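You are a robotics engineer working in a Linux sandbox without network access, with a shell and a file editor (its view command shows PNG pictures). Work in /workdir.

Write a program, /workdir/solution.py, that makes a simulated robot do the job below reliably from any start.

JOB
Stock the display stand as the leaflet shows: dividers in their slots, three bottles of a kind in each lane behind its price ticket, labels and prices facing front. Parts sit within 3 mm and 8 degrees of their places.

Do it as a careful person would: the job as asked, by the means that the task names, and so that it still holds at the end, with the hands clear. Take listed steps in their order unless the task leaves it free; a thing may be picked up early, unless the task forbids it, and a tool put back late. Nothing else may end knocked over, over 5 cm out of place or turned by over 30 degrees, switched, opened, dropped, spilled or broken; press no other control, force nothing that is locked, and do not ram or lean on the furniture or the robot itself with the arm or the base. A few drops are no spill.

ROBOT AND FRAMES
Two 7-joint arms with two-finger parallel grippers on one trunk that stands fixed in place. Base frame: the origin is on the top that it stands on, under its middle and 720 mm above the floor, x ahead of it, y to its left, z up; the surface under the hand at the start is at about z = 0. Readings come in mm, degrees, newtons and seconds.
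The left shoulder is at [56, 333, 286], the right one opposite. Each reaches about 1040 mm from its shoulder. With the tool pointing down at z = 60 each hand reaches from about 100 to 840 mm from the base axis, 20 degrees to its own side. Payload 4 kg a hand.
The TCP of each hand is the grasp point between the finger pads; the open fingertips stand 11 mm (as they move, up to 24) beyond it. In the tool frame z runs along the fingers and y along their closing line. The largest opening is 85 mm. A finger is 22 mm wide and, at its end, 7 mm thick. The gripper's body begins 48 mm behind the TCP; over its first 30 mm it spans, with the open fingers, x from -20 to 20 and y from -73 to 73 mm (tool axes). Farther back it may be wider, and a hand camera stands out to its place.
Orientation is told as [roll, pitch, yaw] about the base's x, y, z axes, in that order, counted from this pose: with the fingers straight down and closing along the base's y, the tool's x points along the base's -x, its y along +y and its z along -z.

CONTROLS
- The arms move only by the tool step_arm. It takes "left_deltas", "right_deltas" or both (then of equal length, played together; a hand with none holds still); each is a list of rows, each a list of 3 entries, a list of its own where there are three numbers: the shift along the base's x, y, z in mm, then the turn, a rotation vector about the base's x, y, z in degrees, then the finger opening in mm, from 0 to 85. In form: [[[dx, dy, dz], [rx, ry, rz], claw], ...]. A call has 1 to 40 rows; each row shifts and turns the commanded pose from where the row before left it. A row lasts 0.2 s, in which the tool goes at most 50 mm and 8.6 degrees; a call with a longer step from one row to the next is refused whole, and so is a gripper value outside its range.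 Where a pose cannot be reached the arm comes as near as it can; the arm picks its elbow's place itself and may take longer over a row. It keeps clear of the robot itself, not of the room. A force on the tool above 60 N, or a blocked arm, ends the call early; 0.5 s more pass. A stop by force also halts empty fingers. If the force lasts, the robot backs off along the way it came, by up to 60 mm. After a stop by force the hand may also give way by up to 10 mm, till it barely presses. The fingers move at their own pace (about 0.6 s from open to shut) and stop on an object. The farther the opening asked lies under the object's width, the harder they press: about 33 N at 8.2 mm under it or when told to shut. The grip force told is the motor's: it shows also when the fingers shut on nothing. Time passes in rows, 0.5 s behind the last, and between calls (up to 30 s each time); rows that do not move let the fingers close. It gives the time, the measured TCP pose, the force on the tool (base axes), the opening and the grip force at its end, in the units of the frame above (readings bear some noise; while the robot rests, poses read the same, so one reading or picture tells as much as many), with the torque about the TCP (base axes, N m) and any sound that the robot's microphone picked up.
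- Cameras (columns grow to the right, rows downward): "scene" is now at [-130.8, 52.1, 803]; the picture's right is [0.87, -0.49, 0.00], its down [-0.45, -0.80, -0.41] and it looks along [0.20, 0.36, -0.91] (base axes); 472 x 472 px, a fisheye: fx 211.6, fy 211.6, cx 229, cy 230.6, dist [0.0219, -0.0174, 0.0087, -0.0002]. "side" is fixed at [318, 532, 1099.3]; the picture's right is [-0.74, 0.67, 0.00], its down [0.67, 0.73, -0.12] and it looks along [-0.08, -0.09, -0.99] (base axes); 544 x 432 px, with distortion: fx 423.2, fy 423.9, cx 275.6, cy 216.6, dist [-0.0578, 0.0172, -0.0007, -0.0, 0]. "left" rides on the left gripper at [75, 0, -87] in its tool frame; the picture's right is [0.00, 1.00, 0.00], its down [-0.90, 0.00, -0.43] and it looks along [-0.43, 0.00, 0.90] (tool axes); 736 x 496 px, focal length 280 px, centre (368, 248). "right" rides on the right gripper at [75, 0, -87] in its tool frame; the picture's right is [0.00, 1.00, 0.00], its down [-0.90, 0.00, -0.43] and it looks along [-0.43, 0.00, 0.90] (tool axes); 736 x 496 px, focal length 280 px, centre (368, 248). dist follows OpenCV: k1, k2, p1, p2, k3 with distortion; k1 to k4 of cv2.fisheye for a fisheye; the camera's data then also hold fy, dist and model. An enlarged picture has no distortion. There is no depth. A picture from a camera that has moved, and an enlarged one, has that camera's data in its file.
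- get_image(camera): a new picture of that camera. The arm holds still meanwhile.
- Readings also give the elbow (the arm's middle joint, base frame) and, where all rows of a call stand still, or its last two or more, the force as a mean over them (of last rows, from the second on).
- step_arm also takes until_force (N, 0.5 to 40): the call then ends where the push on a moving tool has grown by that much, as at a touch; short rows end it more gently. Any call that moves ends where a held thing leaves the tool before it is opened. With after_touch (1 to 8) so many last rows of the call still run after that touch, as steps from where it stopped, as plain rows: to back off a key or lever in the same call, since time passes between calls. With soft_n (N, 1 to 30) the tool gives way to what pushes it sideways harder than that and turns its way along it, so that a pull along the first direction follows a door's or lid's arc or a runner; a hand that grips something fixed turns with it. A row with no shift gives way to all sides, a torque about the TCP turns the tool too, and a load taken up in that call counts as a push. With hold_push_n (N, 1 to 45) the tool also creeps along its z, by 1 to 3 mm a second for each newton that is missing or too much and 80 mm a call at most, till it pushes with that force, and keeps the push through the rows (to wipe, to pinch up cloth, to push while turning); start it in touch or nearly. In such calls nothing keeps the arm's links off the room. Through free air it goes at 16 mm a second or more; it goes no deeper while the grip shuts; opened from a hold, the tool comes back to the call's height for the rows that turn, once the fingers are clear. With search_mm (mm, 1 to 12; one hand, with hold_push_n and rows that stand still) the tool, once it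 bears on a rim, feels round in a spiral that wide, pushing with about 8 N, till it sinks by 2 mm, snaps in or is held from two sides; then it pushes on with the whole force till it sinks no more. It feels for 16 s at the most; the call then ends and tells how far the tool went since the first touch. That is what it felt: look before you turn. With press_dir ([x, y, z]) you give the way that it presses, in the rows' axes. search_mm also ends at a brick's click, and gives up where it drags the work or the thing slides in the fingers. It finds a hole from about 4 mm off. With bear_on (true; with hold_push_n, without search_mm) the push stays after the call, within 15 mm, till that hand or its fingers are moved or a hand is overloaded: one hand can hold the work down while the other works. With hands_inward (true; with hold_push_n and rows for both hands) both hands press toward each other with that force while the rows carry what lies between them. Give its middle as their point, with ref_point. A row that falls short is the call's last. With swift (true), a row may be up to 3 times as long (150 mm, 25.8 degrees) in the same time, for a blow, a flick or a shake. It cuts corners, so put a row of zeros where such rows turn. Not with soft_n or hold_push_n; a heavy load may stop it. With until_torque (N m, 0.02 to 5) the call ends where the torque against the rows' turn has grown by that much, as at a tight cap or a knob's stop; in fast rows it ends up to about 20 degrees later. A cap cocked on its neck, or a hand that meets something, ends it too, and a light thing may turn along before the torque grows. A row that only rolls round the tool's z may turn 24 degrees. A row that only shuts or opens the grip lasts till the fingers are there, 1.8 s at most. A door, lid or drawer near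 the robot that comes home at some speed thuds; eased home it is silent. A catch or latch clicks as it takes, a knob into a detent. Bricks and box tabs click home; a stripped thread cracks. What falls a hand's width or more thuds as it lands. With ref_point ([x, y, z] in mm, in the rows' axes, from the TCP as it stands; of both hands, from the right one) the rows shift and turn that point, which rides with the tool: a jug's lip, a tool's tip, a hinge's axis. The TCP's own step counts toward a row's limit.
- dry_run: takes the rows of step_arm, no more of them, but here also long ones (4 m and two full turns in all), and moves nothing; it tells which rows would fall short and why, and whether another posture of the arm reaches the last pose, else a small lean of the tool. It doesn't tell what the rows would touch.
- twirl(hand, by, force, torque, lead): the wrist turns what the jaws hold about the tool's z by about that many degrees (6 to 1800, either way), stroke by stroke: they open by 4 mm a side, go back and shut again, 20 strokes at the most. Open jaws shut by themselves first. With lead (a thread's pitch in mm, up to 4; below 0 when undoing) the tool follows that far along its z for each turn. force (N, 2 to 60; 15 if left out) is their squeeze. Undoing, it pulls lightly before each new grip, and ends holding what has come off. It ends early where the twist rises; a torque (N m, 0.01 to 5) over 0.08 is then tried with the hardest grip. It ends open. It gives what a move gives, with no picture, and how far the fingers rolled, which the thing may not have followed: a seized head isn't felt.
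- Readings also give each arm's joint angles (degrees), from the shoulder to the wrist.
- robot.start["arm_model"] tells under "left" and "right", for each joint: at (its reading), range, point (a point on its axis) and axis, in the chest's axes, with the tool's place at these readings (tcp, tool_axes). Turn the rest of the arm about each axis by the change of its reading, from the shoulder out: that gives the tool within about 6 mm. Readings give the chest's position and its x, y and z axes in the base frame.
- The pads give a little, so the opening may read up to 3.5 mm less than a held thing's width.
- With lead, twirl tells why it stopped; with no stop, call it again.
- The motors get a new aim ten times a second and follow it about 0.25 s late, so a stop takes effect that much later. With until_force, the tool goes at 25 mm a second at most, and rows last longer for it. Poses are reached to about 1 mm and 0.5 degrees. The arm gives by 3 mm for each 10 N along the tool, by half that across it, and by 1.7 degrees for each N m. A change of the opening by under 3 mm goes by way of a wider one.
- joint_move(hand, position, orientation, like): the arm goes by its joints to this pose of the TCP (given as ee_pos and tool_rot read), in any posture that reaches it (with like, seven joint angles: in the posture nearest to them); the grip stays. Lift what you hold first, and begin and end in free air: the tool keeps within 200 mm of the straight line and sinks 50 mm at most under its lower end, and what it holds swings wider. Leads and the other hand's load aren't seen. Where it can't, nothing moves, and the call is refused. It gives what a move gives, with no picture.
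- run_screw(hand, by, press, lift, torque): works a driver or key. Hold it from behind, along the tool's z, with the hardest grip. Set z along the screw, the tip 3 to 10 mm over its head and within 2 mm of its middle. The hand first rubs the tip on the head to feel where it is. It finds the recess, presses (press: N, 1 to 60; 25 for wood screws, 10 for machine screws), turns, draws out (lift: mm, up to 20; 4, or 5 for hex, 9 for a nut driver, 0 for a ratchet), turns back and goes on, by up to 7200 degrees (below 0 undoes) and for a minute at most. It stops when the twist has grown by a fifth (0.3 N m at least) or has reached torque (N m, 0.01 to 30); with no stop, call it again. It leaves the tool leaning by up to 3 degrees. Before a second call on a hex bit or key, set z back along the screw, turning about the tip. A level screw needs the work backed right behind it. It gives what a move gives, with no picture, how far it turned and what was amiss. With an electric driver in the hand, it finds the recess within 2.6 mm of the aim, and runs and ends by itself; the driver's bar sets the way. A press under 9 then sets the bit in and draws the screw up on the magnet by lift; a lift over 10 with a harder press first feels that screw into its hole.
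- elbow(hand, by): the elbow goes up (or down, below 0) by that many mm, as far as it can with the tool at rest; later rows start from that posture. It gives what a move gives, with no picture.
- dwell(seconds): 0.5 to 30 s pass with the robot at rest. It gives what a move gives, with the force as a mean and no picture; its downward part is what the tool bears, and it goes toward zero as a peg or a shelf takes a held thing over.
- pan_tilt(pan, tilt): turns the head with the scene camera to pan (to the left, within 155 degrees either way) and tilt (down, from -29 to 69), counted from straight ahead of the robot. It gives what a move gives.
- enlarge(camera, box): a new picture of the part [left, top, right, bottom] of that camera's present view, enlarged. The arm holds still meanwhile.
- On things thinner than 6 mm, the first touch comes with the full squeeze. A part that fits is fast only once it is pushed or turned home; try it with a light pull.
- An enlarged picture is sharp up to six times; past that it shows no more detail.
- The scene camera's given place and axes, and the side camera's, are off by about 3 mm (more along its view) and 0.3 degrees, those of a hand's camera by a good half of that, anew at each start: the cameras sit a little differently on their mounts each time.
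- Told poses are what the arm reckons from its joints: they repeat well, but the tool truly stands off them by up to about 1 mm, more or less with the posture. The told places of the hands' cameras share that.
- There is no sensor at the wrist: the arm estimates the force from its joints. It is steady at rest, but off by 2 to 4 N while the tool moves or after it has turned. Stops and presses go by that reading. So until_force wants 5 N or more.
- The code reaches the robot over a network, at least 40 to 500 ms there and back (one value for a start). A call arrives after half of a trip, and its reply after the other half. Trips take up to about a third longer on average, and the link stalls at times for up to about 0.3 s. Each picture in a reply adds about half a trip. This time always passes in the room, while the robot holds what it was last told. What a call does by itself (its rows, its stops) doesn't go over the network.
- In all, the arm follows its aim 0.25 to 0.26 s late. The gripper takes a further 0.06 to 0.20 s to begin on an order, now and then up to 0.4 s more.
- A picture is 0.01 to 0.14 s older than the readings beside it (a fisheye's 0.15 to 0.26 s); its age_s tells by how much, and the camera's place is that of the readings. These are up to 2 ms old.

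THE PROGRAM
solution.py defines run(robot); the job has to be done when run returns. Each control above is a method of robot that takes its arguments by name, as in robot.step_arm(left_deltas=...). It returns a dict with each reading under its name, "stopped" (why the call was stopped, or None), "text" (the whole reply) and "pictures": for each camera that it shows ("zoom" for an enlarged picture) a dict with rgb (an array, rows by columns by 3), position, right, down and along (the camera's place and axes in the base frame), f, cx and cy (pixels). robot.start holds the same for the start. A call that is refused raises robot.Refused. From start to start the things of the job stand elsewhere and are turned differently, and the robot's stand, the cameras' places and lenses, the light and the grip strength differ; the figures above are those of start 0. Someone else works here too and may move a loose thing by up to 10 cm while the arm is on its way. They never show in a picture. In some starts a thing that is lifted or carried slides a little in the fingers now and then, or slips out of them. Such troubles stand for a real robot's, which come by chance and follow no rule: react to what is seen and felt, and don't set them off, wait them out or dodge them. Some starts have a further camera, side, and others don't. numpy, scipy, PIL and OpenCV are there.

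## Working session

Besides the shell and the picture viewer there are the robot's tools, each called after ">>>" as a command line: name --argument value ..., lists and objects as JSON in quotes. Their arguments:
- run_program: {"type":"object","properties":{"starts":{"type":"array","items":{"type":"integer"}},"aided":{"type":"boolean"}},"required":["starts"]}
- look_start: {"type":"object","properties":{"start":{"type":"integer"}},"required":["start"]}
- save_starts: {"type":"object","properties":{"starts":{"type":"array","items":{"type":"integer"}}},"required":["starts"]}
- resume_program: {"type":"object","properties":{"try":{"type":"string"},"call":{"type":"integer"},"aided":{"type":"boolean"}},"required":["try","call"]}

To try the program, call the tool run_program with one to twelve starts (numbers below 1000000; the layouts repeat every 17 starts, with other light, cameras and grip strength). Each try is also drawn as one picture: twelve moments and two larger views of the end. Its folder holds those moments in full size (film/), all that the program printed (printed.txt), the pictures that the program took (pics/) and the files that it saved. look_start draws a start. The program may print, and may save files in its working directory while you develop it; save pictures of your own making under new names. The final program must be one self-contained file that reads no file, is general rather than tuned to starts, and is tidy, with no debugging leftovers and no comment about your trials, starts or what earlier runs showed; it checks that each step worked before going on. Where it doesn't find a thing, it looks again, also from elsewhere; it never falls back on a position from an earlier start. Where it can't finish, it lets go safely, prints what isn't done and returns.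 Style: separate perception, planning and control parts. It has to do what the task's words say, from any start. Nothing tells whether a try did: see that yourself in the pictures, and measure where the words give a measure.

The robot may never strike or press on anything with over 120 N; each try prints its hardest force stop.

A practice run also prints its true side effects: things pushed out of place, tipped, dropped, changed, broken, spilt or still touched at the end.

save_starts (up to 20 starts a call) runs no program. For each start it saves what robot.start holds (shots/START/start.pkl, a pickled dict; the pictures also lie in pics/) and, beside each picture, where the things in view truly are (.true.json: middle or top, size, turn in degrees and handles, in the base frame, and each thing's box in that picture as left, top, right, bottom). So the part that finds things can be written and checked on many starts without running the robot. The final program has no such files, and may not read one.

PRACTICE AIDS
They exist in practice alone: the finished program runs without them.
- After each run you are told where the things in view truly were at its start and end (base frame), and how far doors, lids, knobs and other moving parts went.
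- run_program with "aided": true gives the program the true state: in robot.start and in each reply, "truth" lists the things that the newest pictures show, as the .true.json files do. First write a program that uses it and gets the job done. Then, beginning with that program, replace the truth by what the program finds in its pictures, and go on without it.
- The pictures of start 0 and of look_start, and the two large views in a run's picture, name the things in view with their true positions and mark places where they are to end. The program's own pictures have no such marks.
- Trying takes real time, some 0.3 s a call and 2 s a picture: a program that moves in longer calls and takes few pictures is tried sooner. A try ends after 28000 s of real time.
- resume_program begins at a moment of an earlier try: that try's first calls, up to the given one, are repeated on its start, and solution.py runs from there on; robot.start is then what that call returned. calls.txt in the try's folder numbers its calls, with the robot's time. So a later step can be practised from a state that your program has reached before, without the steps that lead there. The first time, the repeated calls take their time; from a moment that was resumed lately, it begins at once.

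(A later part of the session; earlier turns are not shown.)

```bash
cd /workdir && cat src/50_job.py dev_spy.py dev_drop.py dev_plates.py mkresume.py build.sh
```

```text
# ======================================================================================
# The job
# ======================================================================================

class Job:
    """Works through the leaflet. After a setback it puts down what it holds, looks at everything again and goes on."""

    # (bearing toward the arm's own side, distance from its base, spin of the tool)
    STATIONS = ((40, 300, -120), (35, 480, 0), (40, 300, 0), (40, 300, 120),
                (-40, 300, 120), (-40, 300, 0), (-35, 480, 0), (-40, 300, -120))
    FURTHER_STATIONS = ((-45, 520, -70), (-10, 560, -140), (0, 400, 60), (20, 560, 140), (70, 520, 70), (85, 350, -60))
    ALL_ROUND = ((-120, 16), (0, 16), (120, 16))
    SIDES_AND_FRONT = ((-115, 28), (115, 28), (0, 42))
    STAGE_ENDS = (4, 7, 10, 13, 16)
    # How many mm a bottle may be off: in each round of corrections to its own row, and while later rows are filled.
    SLACKS, LATER_SLACK = (1.8, 2.0, 2.3, 2.6, 2.9), 2.5
    TOLERANCE = SLACKS[-1]
    MOST_SETBACKS, MOST_SETBACKS_IN_A_ROW = 40, 12

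    def __init__(self, robot):
        self.robot = robot
        self.arms = [Arm(robot, "left"), Arm(robot, "right")]
        self.planner = Planner(self.arms)
        self.hands = Hands(self.planner)
        self.calibrated = set()

    @property
    def scene(self):
        return self.planner.scene

    def stocked(self):
        return [place for place in self.scene.places if self.scene.occupant(place)] if self.scene else []

    def run(self):
        progress = [0]
        while not self._try(self.free_hands, self.survey, self.stock):
            progress.append(max(progress[-1], len(self.stocked())))
            if len(progress) > self.MOST_SETBACKS or progress.count(progress[-1]) > self.MOST_SETBACKS_IN_A_ROW:
                break
        self._try(self.free_hands)
        for arm in self.arms:
            self._try(functools.partial(self.hands.park, arm))
        self.report()

    def _try(self, *steps):
        try:
            for step in steps:
                step()
        except (Setback, self.robot.Refused) as trouble:
            print(f"Setback: {trouble}")
        except (ValueError, IndexError, cv2.error) as error:
            print(f"Setback: what was seen could not be evaluated ({error})")
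        else:
            return True
        return False

    def free_hands(self):
        """Puts a held part back, or on the table; at worst it is lowered till it touches, and let go."""
        for arm in self.arms:
            if arm.load:
                self._try(functools.partial(self.hands.park, self.planner.other(arm)))
                self._try(functools.partial(self.hands.set_down, arm, arm.load.origin))
            if arm.load:
                arm.creep(shift(z=-arm.pose[2, 3]) @ arm.pose)
            if arm.claw == 0:
                self.hands.let_go(arm, arm.opening + 12)
            self.hands.rise(arm)

    def survey(self):
        """Finds the stand and all the parts, from further stations too if something is missing."""
        views = {arm: [] for arm in self.arms}
        for stations in (self.STATIONS, self.FURTHER_STATIONS):
            for arm in sorted(self.arms, key=lambda arm: arm is not self.hands.active):
                views[arm] += [self.hands.look_from(arm, *station) for station in stations]
            lacking = self._read_survey(views)
            if not lacking:
                return
        raise Setback(f"not found: {', '.join(lacking)}")

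    def _read_survey(self, views):
        """Brings the scene up to date from each arm's views; returns the names of what isn't found."""
        for arm in self.arms:
            if arm not in self.calibrated:
                arm.calibration.white = guess_white(views[arm])
            for view in views[arm]:
                view.calibrate(arm.calibration)
        every_view, stocked = sum(views.values(), []), self.stocked()
        stand = find_stand(every_view, self.scene and self.scene.stand, stocked)
        if stand is None:
            return ["the stand"]
        if self.scene is None:
            products = read_lanes(every_view, stand)
            if products is None:
                return ["the lanes' headers"]
            self.planner.scene = Scene(stand, products)
        self.scene.move_stand(stand)
        for arm in sorted(set(self.arms) - self.calibrated, key=lambda arm: arm is not self.hands.active):
            self._calibrate(arm, views[arm])
        if stocked:
            every_view += self.inspect()[1]
        self.scene.survey(every_view)
        return sorted({place.name for place in self.scene.places if self.scene.missing(place)})

    def _calibrate(self, arm, views):
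        close_views = self.hands.look_at_stand(arm, self.ALL_ROUND)
        mount, disagreement = find_mount(close_views, self.scene.stand)
        if disagreement > 2.5:
            raise Setback(f"the {arm.side} camera's views of the stand disagree")
        arm.calibration.mount, arm.calibration.white = mount, find_white(close_views, self.scene.stand)
        self.calibrated.add(arm)
        for view in views:
            view.calibrate(arm.calibration)

    def inspect(self):
        """Measures what is in the stand and reads the foremost labels; returns whether all is there, and the views."""
        arm = self.hands.active
        views = self.hands.look_at_stand(arm, self.SIDES_AND_FRONT)
        complete = self.scene.inspect(views)
        for bottle in self.scene.foremost_bottles():
            self.scene.inspect_print(bottle, arm.look(moved(bottle.pose, bottle.shape.core)))
        for ticket in self.scene.unread_tickets():
            lines = [towards(heading(-ticket.pose[:3, 1]) + azimuth, 40) for azimuth in range(-50, 51, 25)]
            self.scene.inspect_print(ticket, self.hands.look_at(arm, TICKET, ticket.pose, lines, 260, arm.pose))
        return complete, views

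    def stock(self):
        """Takes the leaflet's steps in order; each is inspected, and put right, before the next."""
        places = self.scene.places
        for first, end in zip((0, *self.STAGE_ENDS), self.STAGE_ENDS):
            for slack in self.SLACKS:
                current = [] if any(map(self.scene.occupant, places[end:])) else places[first:end]
                slacks = {place: slack if place in current else max(slack, self.LATER_SLACK) for place in places[:end]}
                wrong = [place for place in slacks if not self.scene.is_filled(place, slacks[place])]
                for place in wrong:
                    self.fill(place)
                if wrong and not self.inspect()[0]:
                    raise Setback("the stand does not look as it should")
            if not all(self.scene.is_filled(place, self.TOLERANCE) for place in places[:end]):
                raise Setback("a part will not stay in its place")

    def fill(self, place):
        if place.is_bottle and self.scene.is_filled(place, 6) and self.touch_up(place):
            return
        for _ in range(8):
            if self.deliver(self.fetch(place), place):
                return
        raise Setback(f"no {place.name} could be brought to its place")

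    def touch_up(self, place):
        """Puts right a bottle that is only slightly off its place; False if it has to be taken out for that."""
        choice = self._confirmed_choice([self.scene.occupant(place)], place)
        if choice is None or choice.pose is None:
            return self.scene.is_filled(place, self.TOLERANCE)
        self.hands.adjust(choice.arm, choice.part, choice.grasp, self.scene.stand @ place.pose)
        return True

    def _confirmed_choice(self, parts, place):
        """The planner's best choice that the robot confirms to be in reach, or None."""
        for _ in range(30):
            choice = self.planner.choose(parts, place, self.hands.active)
            if choice is None:
                break
            arm, part, grasp, pose = choice
            self.hands.call(arm, part.pose @ grasp.pose)
            if self.hands.can_take(arm, part, grasp, None if pose is None else self.scene.stand @ pose):
                return choice
        return None

    def _choose(self, parts, place):
        """The choice for one of some parts or, if no hand gets at them, for a neighbour that is in the way."""
        for group in [parts] + [[neighbour] for neighbour in self.scene.neighbours(parts)]:
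            choice = self._confirmed_choice(group, place)
            if choice:
                return choice
        raise Setback(f"no {place.name} is in reach")

    def fetch(self, place):
        """Picks up a part that belongs in a place, or is in its way; returns the arm that holds it."""
        arm, part, grasp, _ = self._choose(self.scene.candidates(place), place)
        for _ in range(4):
            examined, expected = (arm, part), part.pose
            views = self.hands.examine(arm, part, part.pose @ grasp.pose)
            if not part.stands or np.linalg.norm(turn_between(part.pose, expected)) > 12:
                arm, part, grasp, _ = self._choose([part], place)
            if (arm, part) == examined:
                break
        self.hands.take(arm, part, grasp, views)
        self.hands.lift(arm)
        return arm

    def deliver(self, arm, place):
        """Sets the held part into its place, and tells whether it did; a bottle may have to be regrasped first."""
        for _ in range(6):
            load = arm.load
            costs, poses = self.planner.placings(arm, load.part, place)
            index = grasps_of(load.part.shape).index(load.grasp)
            if costs[index] < np.inf:
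                tool = self.scene.stand @ poses[index] @ inverse(load.pose)
                if arm.can_follow(*self.planner.route(arm, tool, load)):
                    self.hands.insert(arm, poses[index])
                    return True
                self.planner.shun(arm, tool)
            if load.part.is_bottle or not load.part.is_like(place):
                self.hands.set_down(arm)
                return False
            arm = self.hands.hand_over(arm, place)
        raise Setback(f"the {place.name} cannot be brought to its place")

    def report(self):
        if self.scene is None:
            print("Not done: the stand was not found.")
            return
        left = [place.name for place in self.scene.places if not self.scene.is_filled(place, 3.0)]
        print(f"Not done: {', '.join(left)}." if left else "The stand is stocked.")


def run(robot):
    Job(robot).run()


import pickle,builtins,time,sys,traceback
_LF=open('log.txt','w')
def print(*a): builtins.print(*a,*([traceback.format_exc()] if a and 'could not be evaluated' in str(a[0]) else []),file=_LF,flush=True)
CALLS=[]; SPY=[]; LIMIT=2800
class Spy:
    def __init__(s,robot): s.r=robot; s.start=robot.start; s.Refused=robot.Refused; s.truth=robot.start.get('truth'); s.n=0; s.t=0; SPY.append(s)
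    def __getattr__(s,k):
        def f(**kw):
            try: r=getattr(s.r,k)(**kw)
            except s.Refused as e: print('   ! refused',k,str(e)[:200]); raise
            if s.t>LIMIT: raise SystemError('too long')
            s.n+=1; s.t=r.get('time_s',s.t)
            if r.get('truth') is not None: s.truth=r['truth']
            CALLS.append((k,kw,{a:b for a,b in r.items() if a!='pictures'}))
            if k in('step_arm','joint_move'):
                ex=[l for l in r['text'].split('\n') if l.split(':')[0] not in s.start and 'allow a turn' not in l and 'mean force' not in l]
                if ex or r['stopped']: print('   !',s.n,[e[:130] for e in ex])
            if k=='joint_move': print('   jm',s.n,kw['hand'],r[kw['hand']+'_joint angles'])
            if k=='dry_run' and 'every row is in reach' not in r['text']: print('   dry',s.n,r['text'][:230].replace('\n',' '))
            return r
        return f
def true_parts(truth):
    out=[];stand=None
    for t in truth:
        pr=next((p for p in PRODUCTS if p.name in t['name']),None)
        T=upright(*t['centre'][:2],t['foot_top_z'][0],t['yaw'])
        if 'stand' in t['name']: stand=T
        elif 'divider' in t['name']: out.append(Part(DIVIDER,None,T@turn(Z*90)))
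        elif 'ticket' in t['name']: out.append(Part(TICKET,None,T))
        elif pr: out.append(Part(pr.bottle,pr,T))
    return stand,out
LOG=[]
_look=Arm.look
def look(self,points=None):
    tag='/'.join(f.name for f in traceback.extract_stack()[:-1] if f.name in('survey','_calibrate','inspect','examine','take','insert','_check_load','set_down','hand_over'))
    sc=JOB[0].scene if JOB else None
    P=lambda p:(p.name,p.pose.copy())
    v=_look(self,points); LOG.append(dict(tag=tag,n=self.robot.n,side=self.side,tool=v.tool,opening=v.opening,mount=self.calibration.mount,white=self.calibration.white,truth=self.robot.truth,
        stand=sc and sc.stand,parts=sc and [P(p) for p in sc.parts],load=self.load and (self.load.part.name,self.load.pose))); return v
Arm.look=look
JOB=[]; FITS=[]
def wrap(owner,name,before=None,after=None):
    g=globals(); f=g[name] if owner is None else getattr(owner,name)
    def w(*a,**k):
        b=before(*a,**k) if before else None
        r=f(*a,**k)
        if after: after(r,b,*a,**k)
        return r
    if owner is None: g[name]=w
    else: setattr(owner,name,w)
def terr(part):
    T=[t for t in SPY[0].truth or [] if part.name.split()[-1] in t['name']]
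    if not T: return ''
    t=min(T,key=lambda t:np.linalg.norm(t['centre']-part.middle))
    return 'terr %s yaw %.0f tilt %.0f/%.0f'%((part.middle-t['centre']).round(1),wrapped(heading(part.pose[:3,0])-t['yaw'],90 if part.shape is DIVIDER else 360),part.tilt,t['tilt'])
def stamp(): return '[%d %.0fs cpu%.0f]'%(SPY[0].n,SPY[0].t,time.process_time())
def gname(g,shape): return 'g%d w%.0f/%.0f lean%.0f'%(grasps_of(shape).index(g),g.width,g.opening,angle_between(g.pose[:3,2],-Z))
def sc_state(sc): return ' '.join('%.1f/%.0f'%sc.occupant(p).miss(sc.on_stand(p)) if sc.occupant(p) else '-' for p in sc.places)
def true_state(sc):
    if not SPY[0].truth: return ''
    S,P=true_parts(SPY[0].truth)
    if S is None: return ''
    return ' '.join('%.1f/%.0f'%m if m[0]<20 else '-' for m in (min([q.miss(p.at(S@p.pose)) for q in P if q.shape is p.shape]+[(99,0)]) for p in sc.places))
wrap(EdgeFit,'refine',None,lambda r,b,*a,**k:FITS.append((r.support,r.count,r.numbers)))
wrap(Job,'run',lambda s:JOB.append(s))
wrap(Job,'fill',lambda s,p:print('==',stamp(),p.name,s.scene.places.index(p)))
wrap(Job,'_read_survey',lambda *a:print('survey',stamp()),lambda r,b,s,v:print('surveyed',stamp(),r,*([] if not s.scene else ['\n      %s %s %s'%(p.name,p.middle.round(),terr(p)) for p in s.scene.parts if p.tilt>3]),*['\n      TRUE %s %s tilt %s'%(t['name'],t['centre'],t['tilt']) for t in SPY[0].truth or [] if t['tilt']>4]))
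wrap(None,'find_mount',None,lambda r,b,*a:print('mount',moved(r[0],CAMERA)-CAMERA,turn_between(np.eye(4),r[0]),round(r[1],2)))
wrap(Hands,'can_take',None,lambda r,b,s,arm,part,g,goal:print('   can_take',r,arm.side,part.name,part.middle.round(),gname(g,part.shape),'direct' if goal is not None else 'regrasp','twist',arm.twist))
wrap(None,'find_slide',None,lambda r,b,p,v:print('   slide',r[::2],FITS[-1][2][1::2].round(1),'sup %.2f'%FITS[-1][0],terr(p.at(p.pose@shift(*r)))))
wrap(None,'measure',lambda p,*a:p.middle,lambda r,b,p,v,*a:any(f.name in('examine','take') or f.name=='inspect' and not r for f in traceback.extract_stack()) and print('   measure',r>0,p.name,len(v),(p.middle-b).round(1),'sup %.2f'%FITS[-1][0],terr(p)))
wrap(None,'read_label',None,lambda r,b,*a:any(f.name in('examine','insert','inspect_print') for f in traceback.extract_stack()) and print('   label %.1f %.0f'%r))
wrap(None,'see_held_bottle',None,lambda r,b,p,v,o:print('   in hand',FITS[-1][2][:3].round(1),'sup %.2f'%FITS[-1][0],'w',v.opening,terr(p.at(r))))
wrap(None,'see_released_bottle',None,lambda r,b,p,v,o:print('   off centre %.1f sup %.2f'%(gap(r,p.pose),FITS[-1][0]),(r-p.pose)[:3,3]@v.tool[:3,:3]))
wrap(Hands,'adjust',lambda s,a,b,g,goal:print('   adjust',stamp(),b.name,moved(inverse(goal),b.pose[:3,3]),turn_between(b.pose,goal)))
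wrap(None,'read_ticket',lambda t,*a:t.pose,lambda r,b,t,v,o:(t.clarity<2 or t.pose is not b) and print('   ticket',t.name,len(v),'clarity %.1f'%t.clarity,'turned' if t.pose is not b else '',terr(t)))
wrap(Scene,'measure_stand',None,lambda r,b,*a:print('   stand',FITS[-1][2].round(1),'sup %.2f n%.0f'%FITS[-1][:2]))
wrap(Scene,'inspect',None,lambda r,b,s,v:print('INSPECT',stamp(),r,sc_state(s),'\n   true',true_state(s)))
wrap(Hands,'_release',lambda s,arm,pose:print('   release',stamp(),moved(inverse(pose),(arm.pose@arm.load.pose)[:3,3]),CALLS[-1][2].get(arm.side+'_contact_force')))
wrap(Planner,'handover',None,lambda r,b,s,g,p:print('   handover',stamp(),g.side,r and (gname(r[0],g.load.part.shape),r[1][:3,3].round())))
wrap(Planner,'resting_pose',None,lambda r,b,s,a:print('   rest',stamp(),r is not None and (r[:3,3].round(),r[:3,2])))
Job.MOST_SETBACKS=8; Job.MOST_SETBACKS_IN_A_ROW=4
def run(robot):
    np.set_printoptions(suppress=True,precision=2,linewidth=200)
    try: Job(Spy(robot)).run(); print('END',stamp())
    except Exception: print(traceback.format_exc()); raise
    finally: pickle.dump(LOG,open('log.pkl','wb')); pickle.dump(CALLS,open('calls.pkl','wb'))


LIMIT=3000; Job.MOST_SETBACKS=8
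DROP=dict(armed=None,n=0,rng=None,last=False)
P_BOTTLE,P_PLATE,MOST_DROPS=0.5,0.0,4
def _arm_drop(s,arm,pose):
    if DROP['rng'] is None: DROP['rng']=np.random.default_rng(int(SPY[0].start['pictures']['left']['rgb'].sum()))
    g=DROP['rng']
    if DROP['n']<MOST_DROPS and g.random()<(P_BOTTLE if arm.load.part.is_bottle else P_PLATE): DROP['armed']=g.uniform(0.15,1.05)
wrap(Hands,'insert',_arm_drop)
_step0=Arm._step
def _step(self,rows,**limits):
    f,DROP['armed']=DROP['armed'],None
    if f is None or not self.load: return _step0(self,rows,**limits)
    DROP['n']+=1; k=int(f*len(rows)); w=self.opening+12
    rows=(rows+[[[0,0,0],[0,0,0],0]]*3)[:k+2]; rows=rows[:k]+[[r[0],r[1],w] for r in rows[k:]]
    self._read(self.robot.step_arm(**{self.side+'_deltas':rows})); name,self.load=self.load.part.name,None
    raise Setback('FORCED drop of %s %.2f at %s stand %s'%(name,f,self.pose[:3,3].round(),moved(inverse(JOB[0].scene.stand),self.pose[:3,3])[:2].round()))
Arm._step=_step
_try0=Job._try; SAME=[]
def _try(self,*steps):
    n=DROP['n']; filled=self.scene and sum(bool(self.scene.occupant(p)) for p in self.scene.places)
    r=_try0(self,*steps)
    if len(steps)==3:
        SAME.append(n==DROP['n'] and filled==(self.scene and sum(bool(self.scene.occupant(p)) for p in self.scene.places)))
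        if SAME[-2:]==[True,True]: raise SystemError('no progress')
    return r
Job._try=_try

P_BOTTLE,P_PLATE,MOST_DROPS=0,0,3
Job.STAGE_ENDS=(4,7)
def _p(s,arm,pose):
    global P_PLATE
    P_PLATE=0.6 if arm.load.part.shape is TICKET else 0.3
wrap(Hands,'insert',_p)
# python3 mkresume.py 014_start14 call  -> dev_state.py: scene and calibration as known at the first picture after that call
exec(open('devlib.py').read()); import base64
d='runs/'+sys.argv[1]; n=int(sys.argv[2]); L=lazy(d); l=next(l for l in L if l['n']>n); first=next(l for l in L if l['parts'])
st=dict(stand=l['stand'].tolist(),parts=[(a,b.tolist()) for a,b in l['parts']],first=[(a,b.tolist()) for a,b in first['parts'] if 'bottle' not in a],
  cal={s:[(x['mount'].tolist(),np.array(x['white']).tolist()) for x in L if x['side']==s][-1] for s in('left','right')})
open('dev_state.py','w').write('''

STATE=%r
_init=Job.__init__
def init(s,robot):
    _init(s,robot); K={p.name:p for p in leaflet_places(PRODUCTS)}; sc=s.planner.scene=Scene(np.array(STATE['stand']),PRODUCTS)
    sc.parts=[K[a].at(np.array(b)) for a,b in STATE['parts']]; sc.holders=[x for a,b in STATE['first'] for x in holder_of(K[a].at(np.array(b)))]
    for p in sc.parts: p.clarity=2
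    for a in s.arms: a.calibration.mount,a.calibration.white=map(np.array,STATE['cal'][a.side]); s.calibrated.add(a)
    s.hands.active=min(s.arms,key=lambda a:abs(a.pose[1,3]))
Job.__init__=init
'''%st)
#!/bin/bash
cat /workdir/src/*.py "$@" > /workdir/solution.py; python3 -m py_compile /workdir/solution.py
```

```bash
cd /workdir && sed -n 1,330p src/26_scene.py
```

```text
ON_LEVEL, ANY_WAY = (1, 1, 0, 0, 0, 1), (1, 1, 1, 1, 1, 1)


def guess_white(views):
    """Roughly the colour that a camera gives to white: that of the brightest pale surfaces in its views."""
    colours = np.vstack([view.rgb[::4, ::4].reshape(-1, 3) for view in views])
    return np.median(colours[colours.min(1) >= np.percentile(colours.min(1), 98)], axis=0)


def find_white(views, stand):
    """The colour that a camera gives to white, from the floor of the empty stand."""
    floor = moved(stand, grid(range(-100, 101, 10), range(-70, 71, 10), [STAND_FLOOR]))
    return np.median(np.vstack([view.colours(floor)[view.shows(floor)] for view in views]), axis=0) / FLOOR_LIGHTNESS


def best_views(views, points, others=(), most=5):
    """The views that show the most of some points from the nearest."""
    def worth(view):
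        return view.shows(points, others).mean() * view.focal / np.linalg.norm(view.eye - points.mean(0))
    return sorted(views, key=worth, reverse=True)[:most]


def tones_of(views, points, normal, others=(), facing=0.15):
    """The tones of points on a flat surface, from all the views that face it."""
    seen = [np.zeros((0, 3))]
    for view in views:
        shown = view.shows(points + 2 * normal, others) & (dot(unit(view.eye - points), normal) > facing)
        if shown.any():
            seen.append(view.tones(points[shown]))
    return np.vstack(seen)


def find_stand(views, last=None, stocked=()):
    """The stand's pose, or None. It is also sought where it was last; stocked are its parts, in its frame."""
    def fitted(pose):
        parts = [solid for part in stocked for solid in part.at(pose @ part.pose).solids]
        fits = [fit_pose(STAND, [view], pose, (3.5, 3.5, 3, 0.2, 0.2, 1), 12, parts)
                for view in best_views(views, moved(pose, STAND.core), most=4)]
        x, y, *_, yaw = np.median([fit.numbers for fit in fits], axis=0)
        support = np.median([fit.support for fit in fits])
        return support, upright(*moved(pose, (x, y, 0))[:2], 0, heading(pose[:3, 0]) + yaw)

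    looks = [[Face(PALE, upright(0, 0, STAND_FLOOR, 90), (170, 232), "band"),
              Face(PALE, shift(z=48) @ turn(X * 14), (232, 209), "band")]]
    if stocked:
        wall = Face(PALE, shift(0, 100, 44) @ turn(X * 90), (232, 60))
        looks.append([part_face(part, part.pose) for part in [*stocked[-4:][::-1], stocked[0]]] + [wall])

    def guesses():
        yield from [] if last is None else [[last]]
        spotter = Spotter(views)
        for faces in looks:
            spotted = [pose for pose, _ in spotter.spot(faces, [np.eye(4)], ON_LEVEL)]
            for _ in range(4):
                yield from ([pose, pose @ turn(Z * 180)] for pose in spotted[:1])
                spotted = [pose for pose in spotted if gap(pose, spotted[0]) > 60]

    best = 0.65, None
    for poses in guesses():
        best = max(best, *(fitted(fitted(pose)[1]) for pose in poses), key=lambda pair: pair[0])
        if best[0] > 0.8:
            break
    return best[1]


def read_lanes(views, stand):
    """The lanes' products from left to right, by the colours of the headers on the back wall, or None."""
    headers = [tones_of(views, moved(stand, grid(x + np.arange(-26, 27, 2), [98.7], range(52, 69, 2))), -stand[:3, 1])
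               for x in LANES]
    if min(map(len, headers)) < 100:
        return None
    hues = np.array([header[:, 1:].mean(0) for header in headers])

    def agreement(products):
        painted = tones(np.array([product.ticket_paint[-1] for product in products]))[:, 1:]
        return dot(unit(hues - hues.mean(0)), unit(painted)).min()

    best = max(itertools.permutations(PRODUCTS), key=agreement)
    return best if agreement(best) > 0.3 else None


def face_points(plate, side, xs, zs):
    return moved(plate.pose, grid(xs, [side * plate.shape.thickness / 2], zs))


def lettering(ticket, height, view, others):
    """Evidence from one view, from -1 to 1, that the ticket's front has light letters at about a height."""
    middle = moved(ticket.pose, (0, -3, height))
    pixels_per_area = -np.linalg.det(view.project(middle + ticket.pose[:3, ::2].T) - view.project(middle))
    if pixels_per_area < 0.3 or not view.shows(middle + np.outer((-24, 0, 24), ticket.pose[:3, 0]), others, 12).all():
        return 0.0
    points = face_points(ticket, -1, (-24, -22, 22, 24, *range(-7, 8)), height + np.arange(-8, 9))
    lightness = view.tones(points)[:, 0].reshape(19, -1)
    lighter = (lightness[4:].mean(0) - lightness[:4].mean(0)).max()
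    return np.clip(lighter / 0.15 - 2, -1, 1) * min(pixels_per_area, 1)


def read_ticket(ticket, views, others=()):
    """Turns a ticket's pose to have the price at its front and the name at its top; its clarity sums the evidence."""
    yellow = 0.0
    for side in (-1, 1):
        points = face_points(ticket, side, range(-22, 23, 4), range(15, 28, 3))
        seen = tones_of(views, points, side * ticket.pose[:3, 1], others)
        yellow += side * (likeness(seen, YELLOW) - likeness(seen, ticket.product.ticket_paint)).sum()
    if yellow > 5 + 5 * np.clip(ticket.clarity, 0, 2):
        ticket.pose = ticket.flipped(Z)
    ticket.clarity += sum(lettering(ticket, 37, view, others) - lettering(ticket, 5, view, others) for view in views)
    if ticket.clarity < -0.7:
        ticket.pose, ticket.clarity = ticket.flipped(Y), 0.0


def mantle(radius, heights):
    """Points all round a bottle at some heights, and their normals."""
    angles = np.repeat(np.linspace(0, 2 * np.pi, 16, endpoint=False), len(heights))
    normals = np.column_stack([np.cos(angles), np.sin(angles), 0 * angles])
    return radius * normals + np.outer(np.tile(heights, 16), Z), normals


def share_of(paint, part, patches, views, others):
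    """How well some patches (points, normals) of a part show a paint, from 0 to 1; a half if out of sight."""
    solids = [*others, *part.solids]
    seen = np.vstack([tones_of(views, moved(part.pose, points), normals @ part.pose[:3, :3].T, solids, 0.3)
                      for points, normals in patches])
    return likeness(seen, shaded(paint)).mean() if len(seen) > 4 else 0.5


def paint_share(part, views, others):
    """How well a bottle's cap or a plate's faces show their paint."""
    shape = part.shape
    if part.is_bottle:
        patches = [(grid((-11, 0, 11), (-11, 0, 11), [shape.height]), Z), mantle(shape.cap_radius, [shape.height - 4])]
    else:
        xs = np.linspace(-0.4, 0.4, 9) * shape.length
        patches = [(grid(xs, [side * shape.thickness / 2], (14, 22, 30)), side * Y) for side in (-1, 1)]
    return share_of(part_face(part).paint, part, patches, views, others)


def label_share(bottle, views, others):
    patch = mantle(bottle.shape.radius, np.linspace(*bottle.shape.label, 8)[1:-1])
    return share_of(bottle.product.label_paint, bottle, [patch], views, others)


def halo_share(plate, views, parts):
    """How much of a plate's paint is seen just outside its outline, where no other part is."""
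    rings = [view.rgb[view.covered(plate.solids, 5) & ~view.covered(plate.solids + parts + view.hand)] / view.white
             for view in best_views(views, moved(plate.pose, plate.shape.core))]
    return likeness(tones(np.vstack(rings + [np.ones(3)])), part_face(plate).paint).mean()


def unchanged_share(part, views):
    """How much of a part lies in unchanged parts of the views that could be compared with earlier ones."""
    points = moved(part.pose, part.shape.core)
    marks = [view.look_up(view.unchanged, points)[view.shows(points)] for view in views if view.unchanged.any()]
    return np.mean(np.hstack([0] + marks))


def freedom(part, within):
    """How far a part may be off in its own axes: one that stands keeps its height and stays upright."""
    rise, tilt = (0.4, 0.1) if part.stands else (within / 3, 4.5 if part.shape is TICKET else 3.0)
    return within / 3, within / 3, rise, tilt, tilt, 0.001 if part.is_bottle else max(tilt, within / 5)


def fit_part(part, views, others, within, spread=None):
    middle = shift(z=part.shape.height / 2)

    def place(numbers):
        return [part.pose @ middle @ nudge(numbers) @ inverse(middle)] * len(views)

    return EdgeFit(part.shape, views, place, spread or freedom(part, within), others).search(within).refine()


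def settled(part):
    """A part's pose, made exact if it nearly stands or lies flat, on the table or on the stand's floor."""
    shape, (length, normal, height) = part.shape, part.pose[:3, :3].T
    if part.is_bottle and part.tilt < 3.5:
        posture = turn(Z * heading(length))
    elif part.is_bottle and abs(part.tilt - 90) < 3.5:
        posture = turn(Z * (heading(height) + 90)) @ lying(shape)
    elif abs(part.tilt - 90) < 3.5 and abs(length[2]) < 0.04:
        posture = turn(Z * heading(length)) @ lying(shape, Y * normal[2])
    else:
        return part.pose
    poses = [shift(*part.middle[:2], floor) @ posture for floor in (0, STAND_FLOOR)]
    return next((pose for pose in poses if abs(part.at(pose).middle[2] - part.middle[2]) < 3.5), part.pose)


def slide_to_rims(plate, views, others):
    """A shift in a plate's plane that is clearly needed for its paint to end at its rims.

    An edge fit can be content with two opposite rims, or take the print for the other two.
    """
    half, paint = np.array([plate.shape.length, 0, plate.shape.height]) / 2, shaded(ground_paint(plate))
    slides, total = np.arange(-40.0, 41), np.zeros(3)
    for along, across in ((X, Z), (Z, X)):
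        marks = np.multiply.outer(half @ along + np.array([-3, 3]), (-1, 1))[..., None] + slides
        rim = half * Z + np.outer(np.linspace(-0.7, 0.7, 5), half * across)
        points = moved(plate.pose, rim + marks[..., None, None] * along)
        merit, weight = 0, 1
        for view in views:
            inner, outer = view.tones(points)
            seen = view.shows(points, others).all(0) * abs(unit(view.eye - plate.middle) @ plate.pose[:3, 1])
            merit = merit + (seen * likeness(inner, paint) * contrast_of(inner, outer)).sum((0, 2))
            weight = weight + seen.sum((0, 2))
        merit = ndimage.uniform_filter1d(merit / weight, 3)
        if merit.max() > 2 * merit[abs(slides) < 3].max() + 0.1:
            total += slides[merit.argmax()] * along
    return total


def measure(part, views, others, within):
    """Brings a part's pose up to date and returns the share of its edges that are seen; 0 if it isn't there."""
    fit = fit_part(part, views, others, within)
    slide = np.zeros(3) if part.is_bottle or fit.support < 0.3 else slide_to_rims(part.at(fit.pose), views, others)
    if slide.any():
        fit = max(fit, fit_part(part.at(fit.pose @ shift(*slide)), views, others, within), key=lambda fit: fit.support)
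    if fit.support < 0.45 or paint_share(part.at(fit.pose), views, others) < (0.2 if fit.support < 0.8 else 0.05):
        return 0.0
    part.pose = fit.pose if part.stands else settled(part.at(fit.pose))
    return fit.support


def find_seat(plate, place, views, others):
    """Gives a plate the pose of its place, or a raised one if it has not gone home; False if it isn't there."""
    plate.pose, half = place.pose, plate.shape.length / 2
    fit = fit_part(plate, views, others, 12, (1.5, 0.2, 4, 1.0, 180 / half, 0.15))
    home = fit_part(plate, views, others, 2, (0.5, 0.3, 0.1, 1.5, 0.05, 0.15))
    rise = moved(inverse(place.pose) @ fit.pose, grid((-half, half), [0], [0]))[:, 2].max()
    if rise > 6 and fit.support > max(home.support + 0.06, 0.5) and fit.count > 100:
        plate.pose = fit.pose
    return paint_share(plate, views, others) > 0.15


def find_front(bottle, views, others):
    """Turns a standing bottle's pose to where its label is, unless that is known better already."""
    angle, clarity = read_label(bottle, views, others)
    if clarity > min(bottle.clarity, CLEAR):
        bottle.pose, bottle.clarity = bottle.pose @ turn(Z * angle), clarity


def fit_in_hand(part, view, spread, window):
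    """Fits a held part's pose; spread holds shifts along the tool's axes, and turns about the pads."""
    pads = view.tool @ shift(z=fingertip(view.opening) - 8)

    def place(numbers):
        return [pads @ nudge(numbers) @ inverse(pads) @ part.pose]

    return EdgeFit(part.shape, [view], place, spread).search(window, 4000).refine()


def see_held_bottle(bottle, view, others):
    """A held bottle's pose, by its own hand's camera. That sees the label at a slant, so slight turns count less."""
    fit = fit_in_hand(bottle, view, (1, 1, 5, 0.1, 0.1, 0.01), 16)
    bottle = bottle.at(fit.pose) if fit.support > 0.5 else bottle
    angle, clarity = read_label(bottle, [view], others)
    return bottle.pose @ turn(Z * (clarity > CLEAR and abs(angle) < 18) * angle**3 / (angle**2 + 25))


def see_released_bottle(bottle, view, others):
    """The pose of a bottle that stands between the open fingers."""
    fit = fit_part(bottle, [view], others, 8)
    return fit.pose if fit.support > 0.45 else bottle.pose


def see_held_plate(plate, view):
    """A held plate's pose, as its own hand's camera shows it edge-on."""
    fit = fit_in_hand(plate, view, (0.01, 0.5, 0.01, 0.15, 0.01, 0.15), 3)
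    plate = plate.at(fit.pose) if fit.support > 0.5 else plate
    return plate.pose @ shift(*find_slide(plate, view))


def find_slide(plate, view):
    """How a plate that is seen edge-on is shifted in its own plane: its rim is even from corner to corner."""
    shape, side = plate.shape, np.sign(view.tool[:3, 0] @ plate.pose[:3, 0])
    eye = moved(inverse(plate.pose), view.eye) * [1, 0, 1]
    corners = grid([side * shape.length / 2], [0], [shape.height, 0]) - eye

    def bearings(rays):
        return np.maximum.accumulate(np.arctan2(side * rays[..., 0], -rays[..., 2]), axis=-1)

    steps = np.arange(bearings(corners)[0] - 0.1, bearings(corners)[1] + 0.1, 0.001)
    distances = np.interp(steps, bearings(corners), np.linalg.norm(corners, axis=1))
    rim = eye + distances[:, None] * np.column_stack([side * np.sin(steps), 0 * steps, -np.cos(steps)])
    across = np.outer(np.linspace(-0.3, 0.3, 9), shape.thickness * Y)
    seen = view.tones(moved(plate.pose, rim[:, None] + across)).mean(1)
    sharp, smooth = [np.linalg.norm(ndimage.gaussian_filter1d(seen, blur, axis=0, order=1), axis=1) for blur in (2, 10)]
    change = view.shows(moved(plate.pose, rim)) * np.maximum(sharp - smooth - 0.004, 0)
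    edge = change / (change + 0.02)
    slides = grid(np.arange(-8, 8, 0.2), [0], np.arange(-8, 3, 0.5))
    marks = bearings(corners + slides[:, None])
    on_rim = (steps < marks[:, 1:] - 0.015) & (abs(steps - marks[:, :1]) > 0.015)
    at_corners = np.interp(marks, steps, ndimage.maximum_filter1d(edge, 3)).sum(1)
    merit = at_corners - (edge * on_rim).max(1) - slides**2 @ [0.04, 0, 0.012]
    return np.minimum(slides[merit.argmax()], (8, 0, 0)) * (merit.max() > 0.3)


class Clutter:
    """Where the table is bare, and the space that unknown things, such as the leaflet, may take up.

    Space is free if some view looks through it at the table or at a known thing. A wall is supposed at
    the table's far edge, with room for what may stand out from it.
    """

    CELL = 15.0

    def __init__(self, views, known, stand):
        self.axes = [np.arange(0, 850, self.CELL), np.arange(*WORK_AREA[1], self.CELL), np.arange(0, 300, self.CELL)]
        points, size = grid(*self.axes), [len(axis) for axis in self.axes]
        around = moved(stand, grid(range(-200, 201, 10), range(-200, 201, 10), [0]))
        around = around[np.min([solid.distance(around) for solid in known], axis=0) > 15]
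        table = np.median(tones_of(views, around, Z), axis=0)
        bare = free = shown = 0
        for view in views:
            open_ = ~view.covered(view.hand, 6)
            on_table = ndimage.binary_erosion(self._like_table(view.tones() - table), iterations=3)
            bare = bare + view.look_up(np.float32(on_table & open_), points)
            free = free + view.look_up(np.float32((on_table | view.covered(known, 4)) & open_), points)
            shown = shown + view.look_up(np.float32(open_), points)
        beyond_robot = (points[:, 0] > 280) & (points[:, 2] < points[:, 0] - 280)
        taken = ndimage.binary_opening(((free == 0) & (shown >= 3) & beyond_robot).reshape(size), np.ones((2, 2, 2)))
        self._room = (ndimage.distance_transform_edt(~taken) - ndimage.distance_transform_edt(taken) - 0.5) * self.CELL
        self._bare = ndimage.distance_transform_edt(bare.reshape(size)[..., 0] >= 2) * self.CELL
        farthest = ((self._bare > 2 * self.CELL) * self.axes[0][:, None]).max(0)
        edge = max(np.percentile(farthest, 95) + 2 * self.CELL, WORK_AREA[0][1] + self.CELL)
        self.wall = along_y([(edge, 0), (2000, 0), (2000, 900), (edge - 70, 900), (edge - 70, 150)], (-2000, 2000))

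    @staticmethod
    def _like_table(differences):
        """Where tones differ from the table's no more than light, shade and their warm and cool casts explain."""
        lighter, redder, bluer = cv2.split(cv2.GaussianBlur(differences, (0, 0), 1.5))
        cooler, greener = (bluer - redder) / 2, -(bluer + redder) / 2
```

```bash
cd /workdir && sed -n 330,640p src/26_scene.py
```

```text
        cooler, greener = (bluer - redder) / 2, -(bluer + redder) / 2
        return (abs(lighter) < 0.7) & (abs(cooler) < 0.15) & (greener < 0.08) & (greener > 0.2 * cooler.clip(0) - 0.035)

    def room(self, points):
        """The distance from each point to unknown things; below 0 within them."""
        cells = (points - [axis[0] for axis in self.axes]) / self.CELL
        above = np.maximum(points[..., 2] - self.axes[2][-1], 0)
        return ndimage.map_coordinates(self._room, np.moveaxis(cells, -1, 0), order=1, mode="nearest") + 3 * above

    def bare_spots(self, radius):
        return grid(*self.axes[:2], [0])[self._bare.ravel() > radius]


class Scene:
    """The stand, its places, and the parts that are known to be somewhere and are not in a hand."""

    def __init__(self, stand, products):
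        self.stand, self.places = stand, leaflet_places(products)
        self.parts, self.holders, self.refuted = [], [], []
        self.clutter = self.first_views = None

    def on_stand(self, place):
        return place.at(self.stand @ place.pose)

    def over_stand(self, point, margin=0.0):
        return (abs(moved(inverse(self.stand), point)[..., :2]) < np.add((116, 101.5), margin)).all(-1)

    def centred_in_lane(self, tool):
        """A tool pose that closes across a lane, brought to the lane's very middle; any other stays as it is."""
        local = inverse(self.stand) @ tool
        lane = min(LANES, key=lambda x: abs(x - local[0, 3]))
        if not self.over_stand(tool[:3, 3]) or abs(lane - local[0, 3]) > 10 or abs(local[0, 1]) < 0.97:
            return tool
        return self.stand @ upright(lane, *local[1:3, 3], -90 * np.sign(local[0, 1])) @ TOOL_DOWN

    def part_solids(self, without=None):
        return [solid for part in self.parts if part is not without for solid in part.solids]

    def solids(self, without=None):
        return STAND.at(self.stand) + self.holders + self.part_solids(without)

    def missing(self, kind):
        return sum(place.is_like(kind) for place in self.places) - sum(part.is_like(kind) for part in self.parts)

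    def occupant(self, place):
        """The part that stands in a place, well or badly, or None."""
        return next((part for part in self.parts
                     if part.is_like(place) and part.tilt < 20 and part.miss(self.on_stand(place))[0] < 20), None)

    def is_filled(self, place, slack):
        """Whether a plate is home in its place, or a bottle within slack mm and as many degrees as go with that."""
        part, slack = self.occupant(place), slack if place.is_bottle else 0.5
        return part is not None and bool(np.all(np.array(part.miss(self.on_stand(place))) <= (slack, slack * 8 / 3)))

    def placed(self):
        return [part for part in map(self.occupant, self.places) if part]

    def loose(self):
        placed = self.placed()
        return [part for part in self.parts if part not in placed]

    def strays(self):
        return [part for part in self.loose() if self.over_stand(moved(part.pose, part.shape.skin)).any()]

    def _blocks(self, part, place):
        way_in = [place.at(shift(z=height) @ self.stand @ place.pose) for height in (0, 40)]
        return any(part.overlaps(way) or way.overlaps(part) for way in way_in)

    def is_blocked(self, place, part):
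        return any(self._blocks(stray, place) for stray in self.strays() if stray is not part)

    def candidates(self, place):
        """The parts of which one is to be moved next in order to fill a place."""
        strays = [part for part in self.strays() if part.is_bottle or part.is_like(place) or self._blocks(part, place)]
        occupant = self.occupant(place)
        return strays or ([occupant] if occupant else [part for part in self.loose() if part.is_like(place)])

    def neighbours(self, parts):
        """The bottles that may keep a hand from some parts, the nearest first."""
        def distance(bottle):
            skins = [moved(part.pose, part.shape.skin) for part in parts]
            return min((solid.distance(skin).min() for skin in skins for solid in bottle.solids), default=np.inf)

        bottles = [part for part in self.parts if part.is_bottle and part not in parts]
        return sorted((bottle for bottle in bottles if distance(bottle) < 50), key=distance)

    def move_stand(self, stand):
        for part in self.parts:
            if self.over_stand(part.middle):
                part.pose = stand @ inverse(self.stand) @ part.pose
        self.stand = stand

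    def measure_stand(self, view, held=()):
        """Brings the stand's pose up to date from a close view; False if it isn't where it was."""
        fit = self._fit_stand(view, held)
        if fit.count > 50 and fit.support > (0.6 if fit.count > 120 else 0.8):
            self.move_stand(fit.pose)
        return fit.count <= 120 or fit.support > 0.6

    def _fit_stand(self, view, held=()):
        level = upright(*self.stand[:2, 3], 0, heading(self.stand[:3, 0]))
        return fit_pose(STAND, [view], level, (2, 2, 0.6, 0.08, 0.08, 0.5), 7, [*self.part_solids(), *held])

    def inspect(self, views):
        """Measures the parts in the stand against the stand itself; False if something isn't there."""
        fits = [fit for fit in map(self._fit_stand, views) if fit.support > 0.55]
        if len(fits) < 2:
            return False
        views, count = [fit.views[0].carried(self.stand @ inverse(fit.pose)) for fit in fits], len(self.parts)
        for place, part in [(place, self.occupant(place)) for place in self.places if self.occupant(place)]:
            others = self.solids(part)
            if part.is_bottle:
                there = any(measure(part, views, others, within) for within in (10, 20))
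            else:
                there = find_seat(part, self.on_stand(place), views, others)
            if not there:
                self.parts.remove(part)
            elif part.shape is TICKET:
                read_ticket(part, views, others)
        return len(self.parts) == count

    def foremost_bottles(self):
        """The bottle at the front of each lane."""
        return list({part.product: part for part in self.placed() if part.is_bottle}.values())

    def unread_tickets(self):
        """The tickets in the stand that may be upside down, since their names have not been seen."""
        return [part for part in self.placed() if part.shape is TICKET and part.clarity < 0.7]

    def inspect_print(self, part, view):
        """Reads a bottle's label or a ticket in the stand from a close view."""
        others = self.solids(part)
        fit = fit_part(part, [view], others, 4)
        if fit.support > 0.45:
            read = find_front if part.is_bottle else read_ticket
            read(part, [view.carried(part.pose @ inverse(fit.pose))], others)

    def survey(self, views):
        """Finds anew all the parts but those that are in their places."""
        self.parts = self.placed()
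        self.first_views, placed = self.first_views or views, len(self.parts)
        for view in views:
            view.compare(self.first_views)
        doubtful = self._admit_clear(self._standing_bottles(views), views, 0.45)
        doubtful += self._admit_clear(self._racked_plates(views), views, 0.28)
        for kind in self._missing_kinds():
            doubtful += self._fallen(kind, views) + self._in_lanes(kind, views)
        self._admit_likeliest(doubtful, views)
        for part in self.parts[placed:]:
            self.holders += holder_of(part) if part.stands and not part.is_bottle else []
            self._find_front(part, views)
        self.clutter = Clutter(views, self.solids(), self.stand)

    def _missing_kinds(self):
        return list({place.name: place for place in self.places if self.missing(place)}.values())

    def _has_room_for(self, part):
        may_touch = not part.stands or self.over_stand(part.middle)
        return self.missing(part) and not any(part.overlaps(other, may_touch) or other.overlaps(part, may_touch)
                                              for other in self.parts)

    def _is_refuted(self, part):
        return any(part.is_like(other) and part.miss(other)[0] < 12 for other in self.refuted)

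    def _credibility(self, part, views):
        """Measures a supposed part, and tells from 0 to 1 how well its edges and paints are seen."""
        others = self.solids()
        views = best_views(views, moved(part.pose, part.shape.core), others)
        support = measure(part, views, others, 8)
        if support and not part.stands:
            support = measure(part, views, others, 8)
        label = label_share(part, views, others) if part.is_bottle else 0.5
        return support * np.sqrt(paint_share(part, views, others) * label)

    def _admit_clear(self, guesses, views, least):
        """Takes up the (score, part) guesses that score well and bear measuring; returns the next best parts."""
        for part in distinct(guesses, least, 30):
            if self._has_room_for(part) and not self._is_refuted(part) and self._credibility(part, views) > 0.2:
                self.parts.append(part)
        rest = [(score, part) for score, part in guesses if score > 0.15 and self._has_room_for(part)]
        return distinct(rest, 0.15, 8)

    def _likelihood(self, part, views):
        """A stricter credibility. What seemed to lie there from the outset is hardly a fallen part."""
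        likelihood = self._credibility(part, views) * (0.4 if self._is_refuted(part) else 1)
        if likelihood and not part.is_bottle:
            likelihood *= 1 - halo_share(part, views, self.part_solids())
        if likelihood and not part.stands:
            likelihood *= (1 - 0.9 * unchanged_share(part, views)) * (1 - self._sunk_share(part)) ** 3
        return likelihood

    def _admit_likeliest(self, parts, views):
        rated = [(self._likelihood(part, views), part) for part in parts if self._has_room_for(part)]
        for credibility, part in sorted(rated, key=lambda pair: -pair[0]):
            if credibility > 0.1 and self._has_room_for(part):
                self.parts.append(part)

    def _standing_bottles(self, views):
        """Guesses, as (score, part), of bottles that stand on the table or in the stand."""
        spotter = Spotter(views, self.part_solids())
        return [(score, kind.at(pose)) for kind in self._missing_kinds() if kind.is_bottle for floor in (0, STAND_FLOOR)
                for pose, score in spotter.spot([part_face(kind)], [shift(z=floor)], (1, 1, 0, 0, 0, 0))
                if self.over_stand(pose[:3, 3]) == (floor > 0)]

    def _racked_plates(self, views):
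        """Guesses, as (score, part), of dividers in their rack and tickets in their strip."""
        spotter = Spotter(views, self.part_solids())
        bands = {TICKET: Face(WOOD, shift(z=8), (70, 36), "band"),
                 DIVIDER: Face(SLATE, shift(z=DIVIDER.height), (DIVIDER.length, DIVIDER.thickness), "band")}
        return [(score, kind.at(pose)) for kind in self._missing_kinds() if not kind.is_bottle
                for pose, score in spotter.spot([part_face(kind), bands[kind.shape]], [shift(z=HOLDER_FLOOR)], ON_LEVEL)
                if not self.over_stand(pose[:3, 3])]

    def _fallen(self, kind, views):
        """Supposed parts of a kind that lie on the table, lie in the stand, or lean anywhere."""
        shape, flat, spotter = kind.shape, lying(kind.shape), Spotter(views, self.part_solids() + [MAST], 0.7)
        if kind.is_bottle:
            faces = [Face(shaded(paint), shift(z=np.mean(ends)) @ turn(X * 90), (2 * radius, np.ptp(ends)))
                     for paint, radius, ends in ((kind.product.label_paint, shape.radius, shape.label),
                                                 (kind.product.cap_paint, shape.cap_radius, shape.cap))]
            leans = [shift(z=height) @ turn(X * roll) @ flat for height, roll in ((0, 0), (14, 0), (45, 0), (35, -40))]
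        else:
            faces = [Face(shaded(part_face(kind).paint), part_face(kind).pose, (shape.length, shape.height))]
            leans = [shift(z=height) @ turn(tip) @ flat for height in (20, 35, 55)
                     for tip in (0 * X, 30 * X, 60 * X, 90 * X, 45 * Y, 90 * Y)[:4 if shape is DIVIDER else 6]]
        round_stand = np.add.outer(self.stand[:2, 3], (-150, 150))
        searches = (([flat], ON_LEVEL, REACHED_AREA, 8), ([shift(z=STAND_FLOOR) @ flat], ON_LEVEL, round_stand, 4),
                    (leans, ANY_WAY, WORK_AREA, 10))
        found = []
        for postures, freedoms, area, most in searches:
            guesses = [(score, kind.at(pose)) for pose, score in spotter.spot(faces, postures, freedoms, area)]
            resting = [(score, part) for score, part in guesses if score > 0.12 and self._rests(part)]
            found += distinct(resting, 0.12, most)
        return found

    def _in_lanes(self, kind, views):
        """Supposed bottles of a kind that lie along a lane, where the dividers hide much of them."""
        others, found = self.solids(), []
        views = best_views(views, moved(self.stand, grid(LANES, (-50, 0, 50), [50])), others)
        for yaw in (0, 180) if kind.is_bottle else ():
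            bottles = [kind.at(self.stand @ upright(x, STAND_MIDDLE + y, STAND_FLOOR, yaw) @ lying(kind.shape))
                       for x in LANES for y in range(-36, 37, 8)]
            found += distinct([(paint_share(bottle, views, others) * label_share(bottle, views, others), bottle)
                               for bottle in bottles if self._has_room_for(bottle)], 0.05, 3)
        return found

    def _sunk_share(self, part):
        """How much of a supposed part would stick in the table, the stand or a holder."""
        points, solids = moved(part.pose, part.shape.core) + 2 * Z, [TABLE, *STAND.at(self.stand), *self.holders]
        return np.mean(np.min([solid.distance(points) for solid in solids], axis=0) < 0)

    def _rests(self, part):
        """Whether a part could lie as it is supposed to: on the table or on a known thing."""
        points = moved(part.pose, part.shape.skin)
        return (points[:, 2].min() > -12 and MAST.distance(part.middle) > 30
                and min(solid.distance(points).min() for solid in [TABLE, *self.solids()]) < 12)

    def _find_front(self, part, views):
        """Turns a part's pose so that its top is up and its front is where the print says."""
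        others = self.solids(part)
        views = best_views(views, moved(part.pose, part.shape.core), others, 10)
        if not part.is_bottle and part.tilt > 90:
            part.pose = part.flipped(X)
        if part.shape is TICKET:
            read_ticket(part, views, others)
            part.clarity += 3 * part.stands
        if part.is_bottle and part.tilt < 20:
            find_front(part, views, others)
            part.clarity = min(part.clarity, CLEAR / 2)


def distinct(guesses, least, most):
    """Copies of the best parts of (score, part) guesses that lie apart, up to so many of a kind."""
    parts = []
    for score, part in sorted(guesses, key=lambda pair: -pair[0]):
        gaps = [np.linalg.norm(other.middle - part.middle) for other in parts if other.is_like(part)]
        if score > least and len(gaps) < most and min(gaps, default=np.inf) > 6:
            parts.append(part.at(part.pose))
    return parts


def ground_paint(plate):
    return plate.product.ticket_paint if plate.product else SLATE


def part_face(part, pose=np.eye(4)):
    """The top of a bottle's cap, or the face of a plate."""
    shape = part.shape
    if part.is_bottle:
        return Face(part.product.cap_paint, pose @ shift(z=shape.height), 2 * [2 * shape.cap_radius], "disc")
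    paint = ground_paint(part) + (YELLOW if part.product else ())
    return Face(paint, pose @ shift(z=shape.height / 2) @ turn(X * 90), (shape.length, shape.height))


def holder_of(plate):
    """The piece of the rack or of the ticket strip in which a plate stands."""
    if plate.product:
        return [block((-44, 44), (-18, 18), (-HOLDER_FLOOR, 8)).at(plate.pose)]
    return [block(xs, (-18, 18), (-HOLDER_FLOOR, top)).at(plate.pose)
            for xs, top in (((-58, -42), 15), ((-42, 42), 0), ((42, 58), 15))]
```

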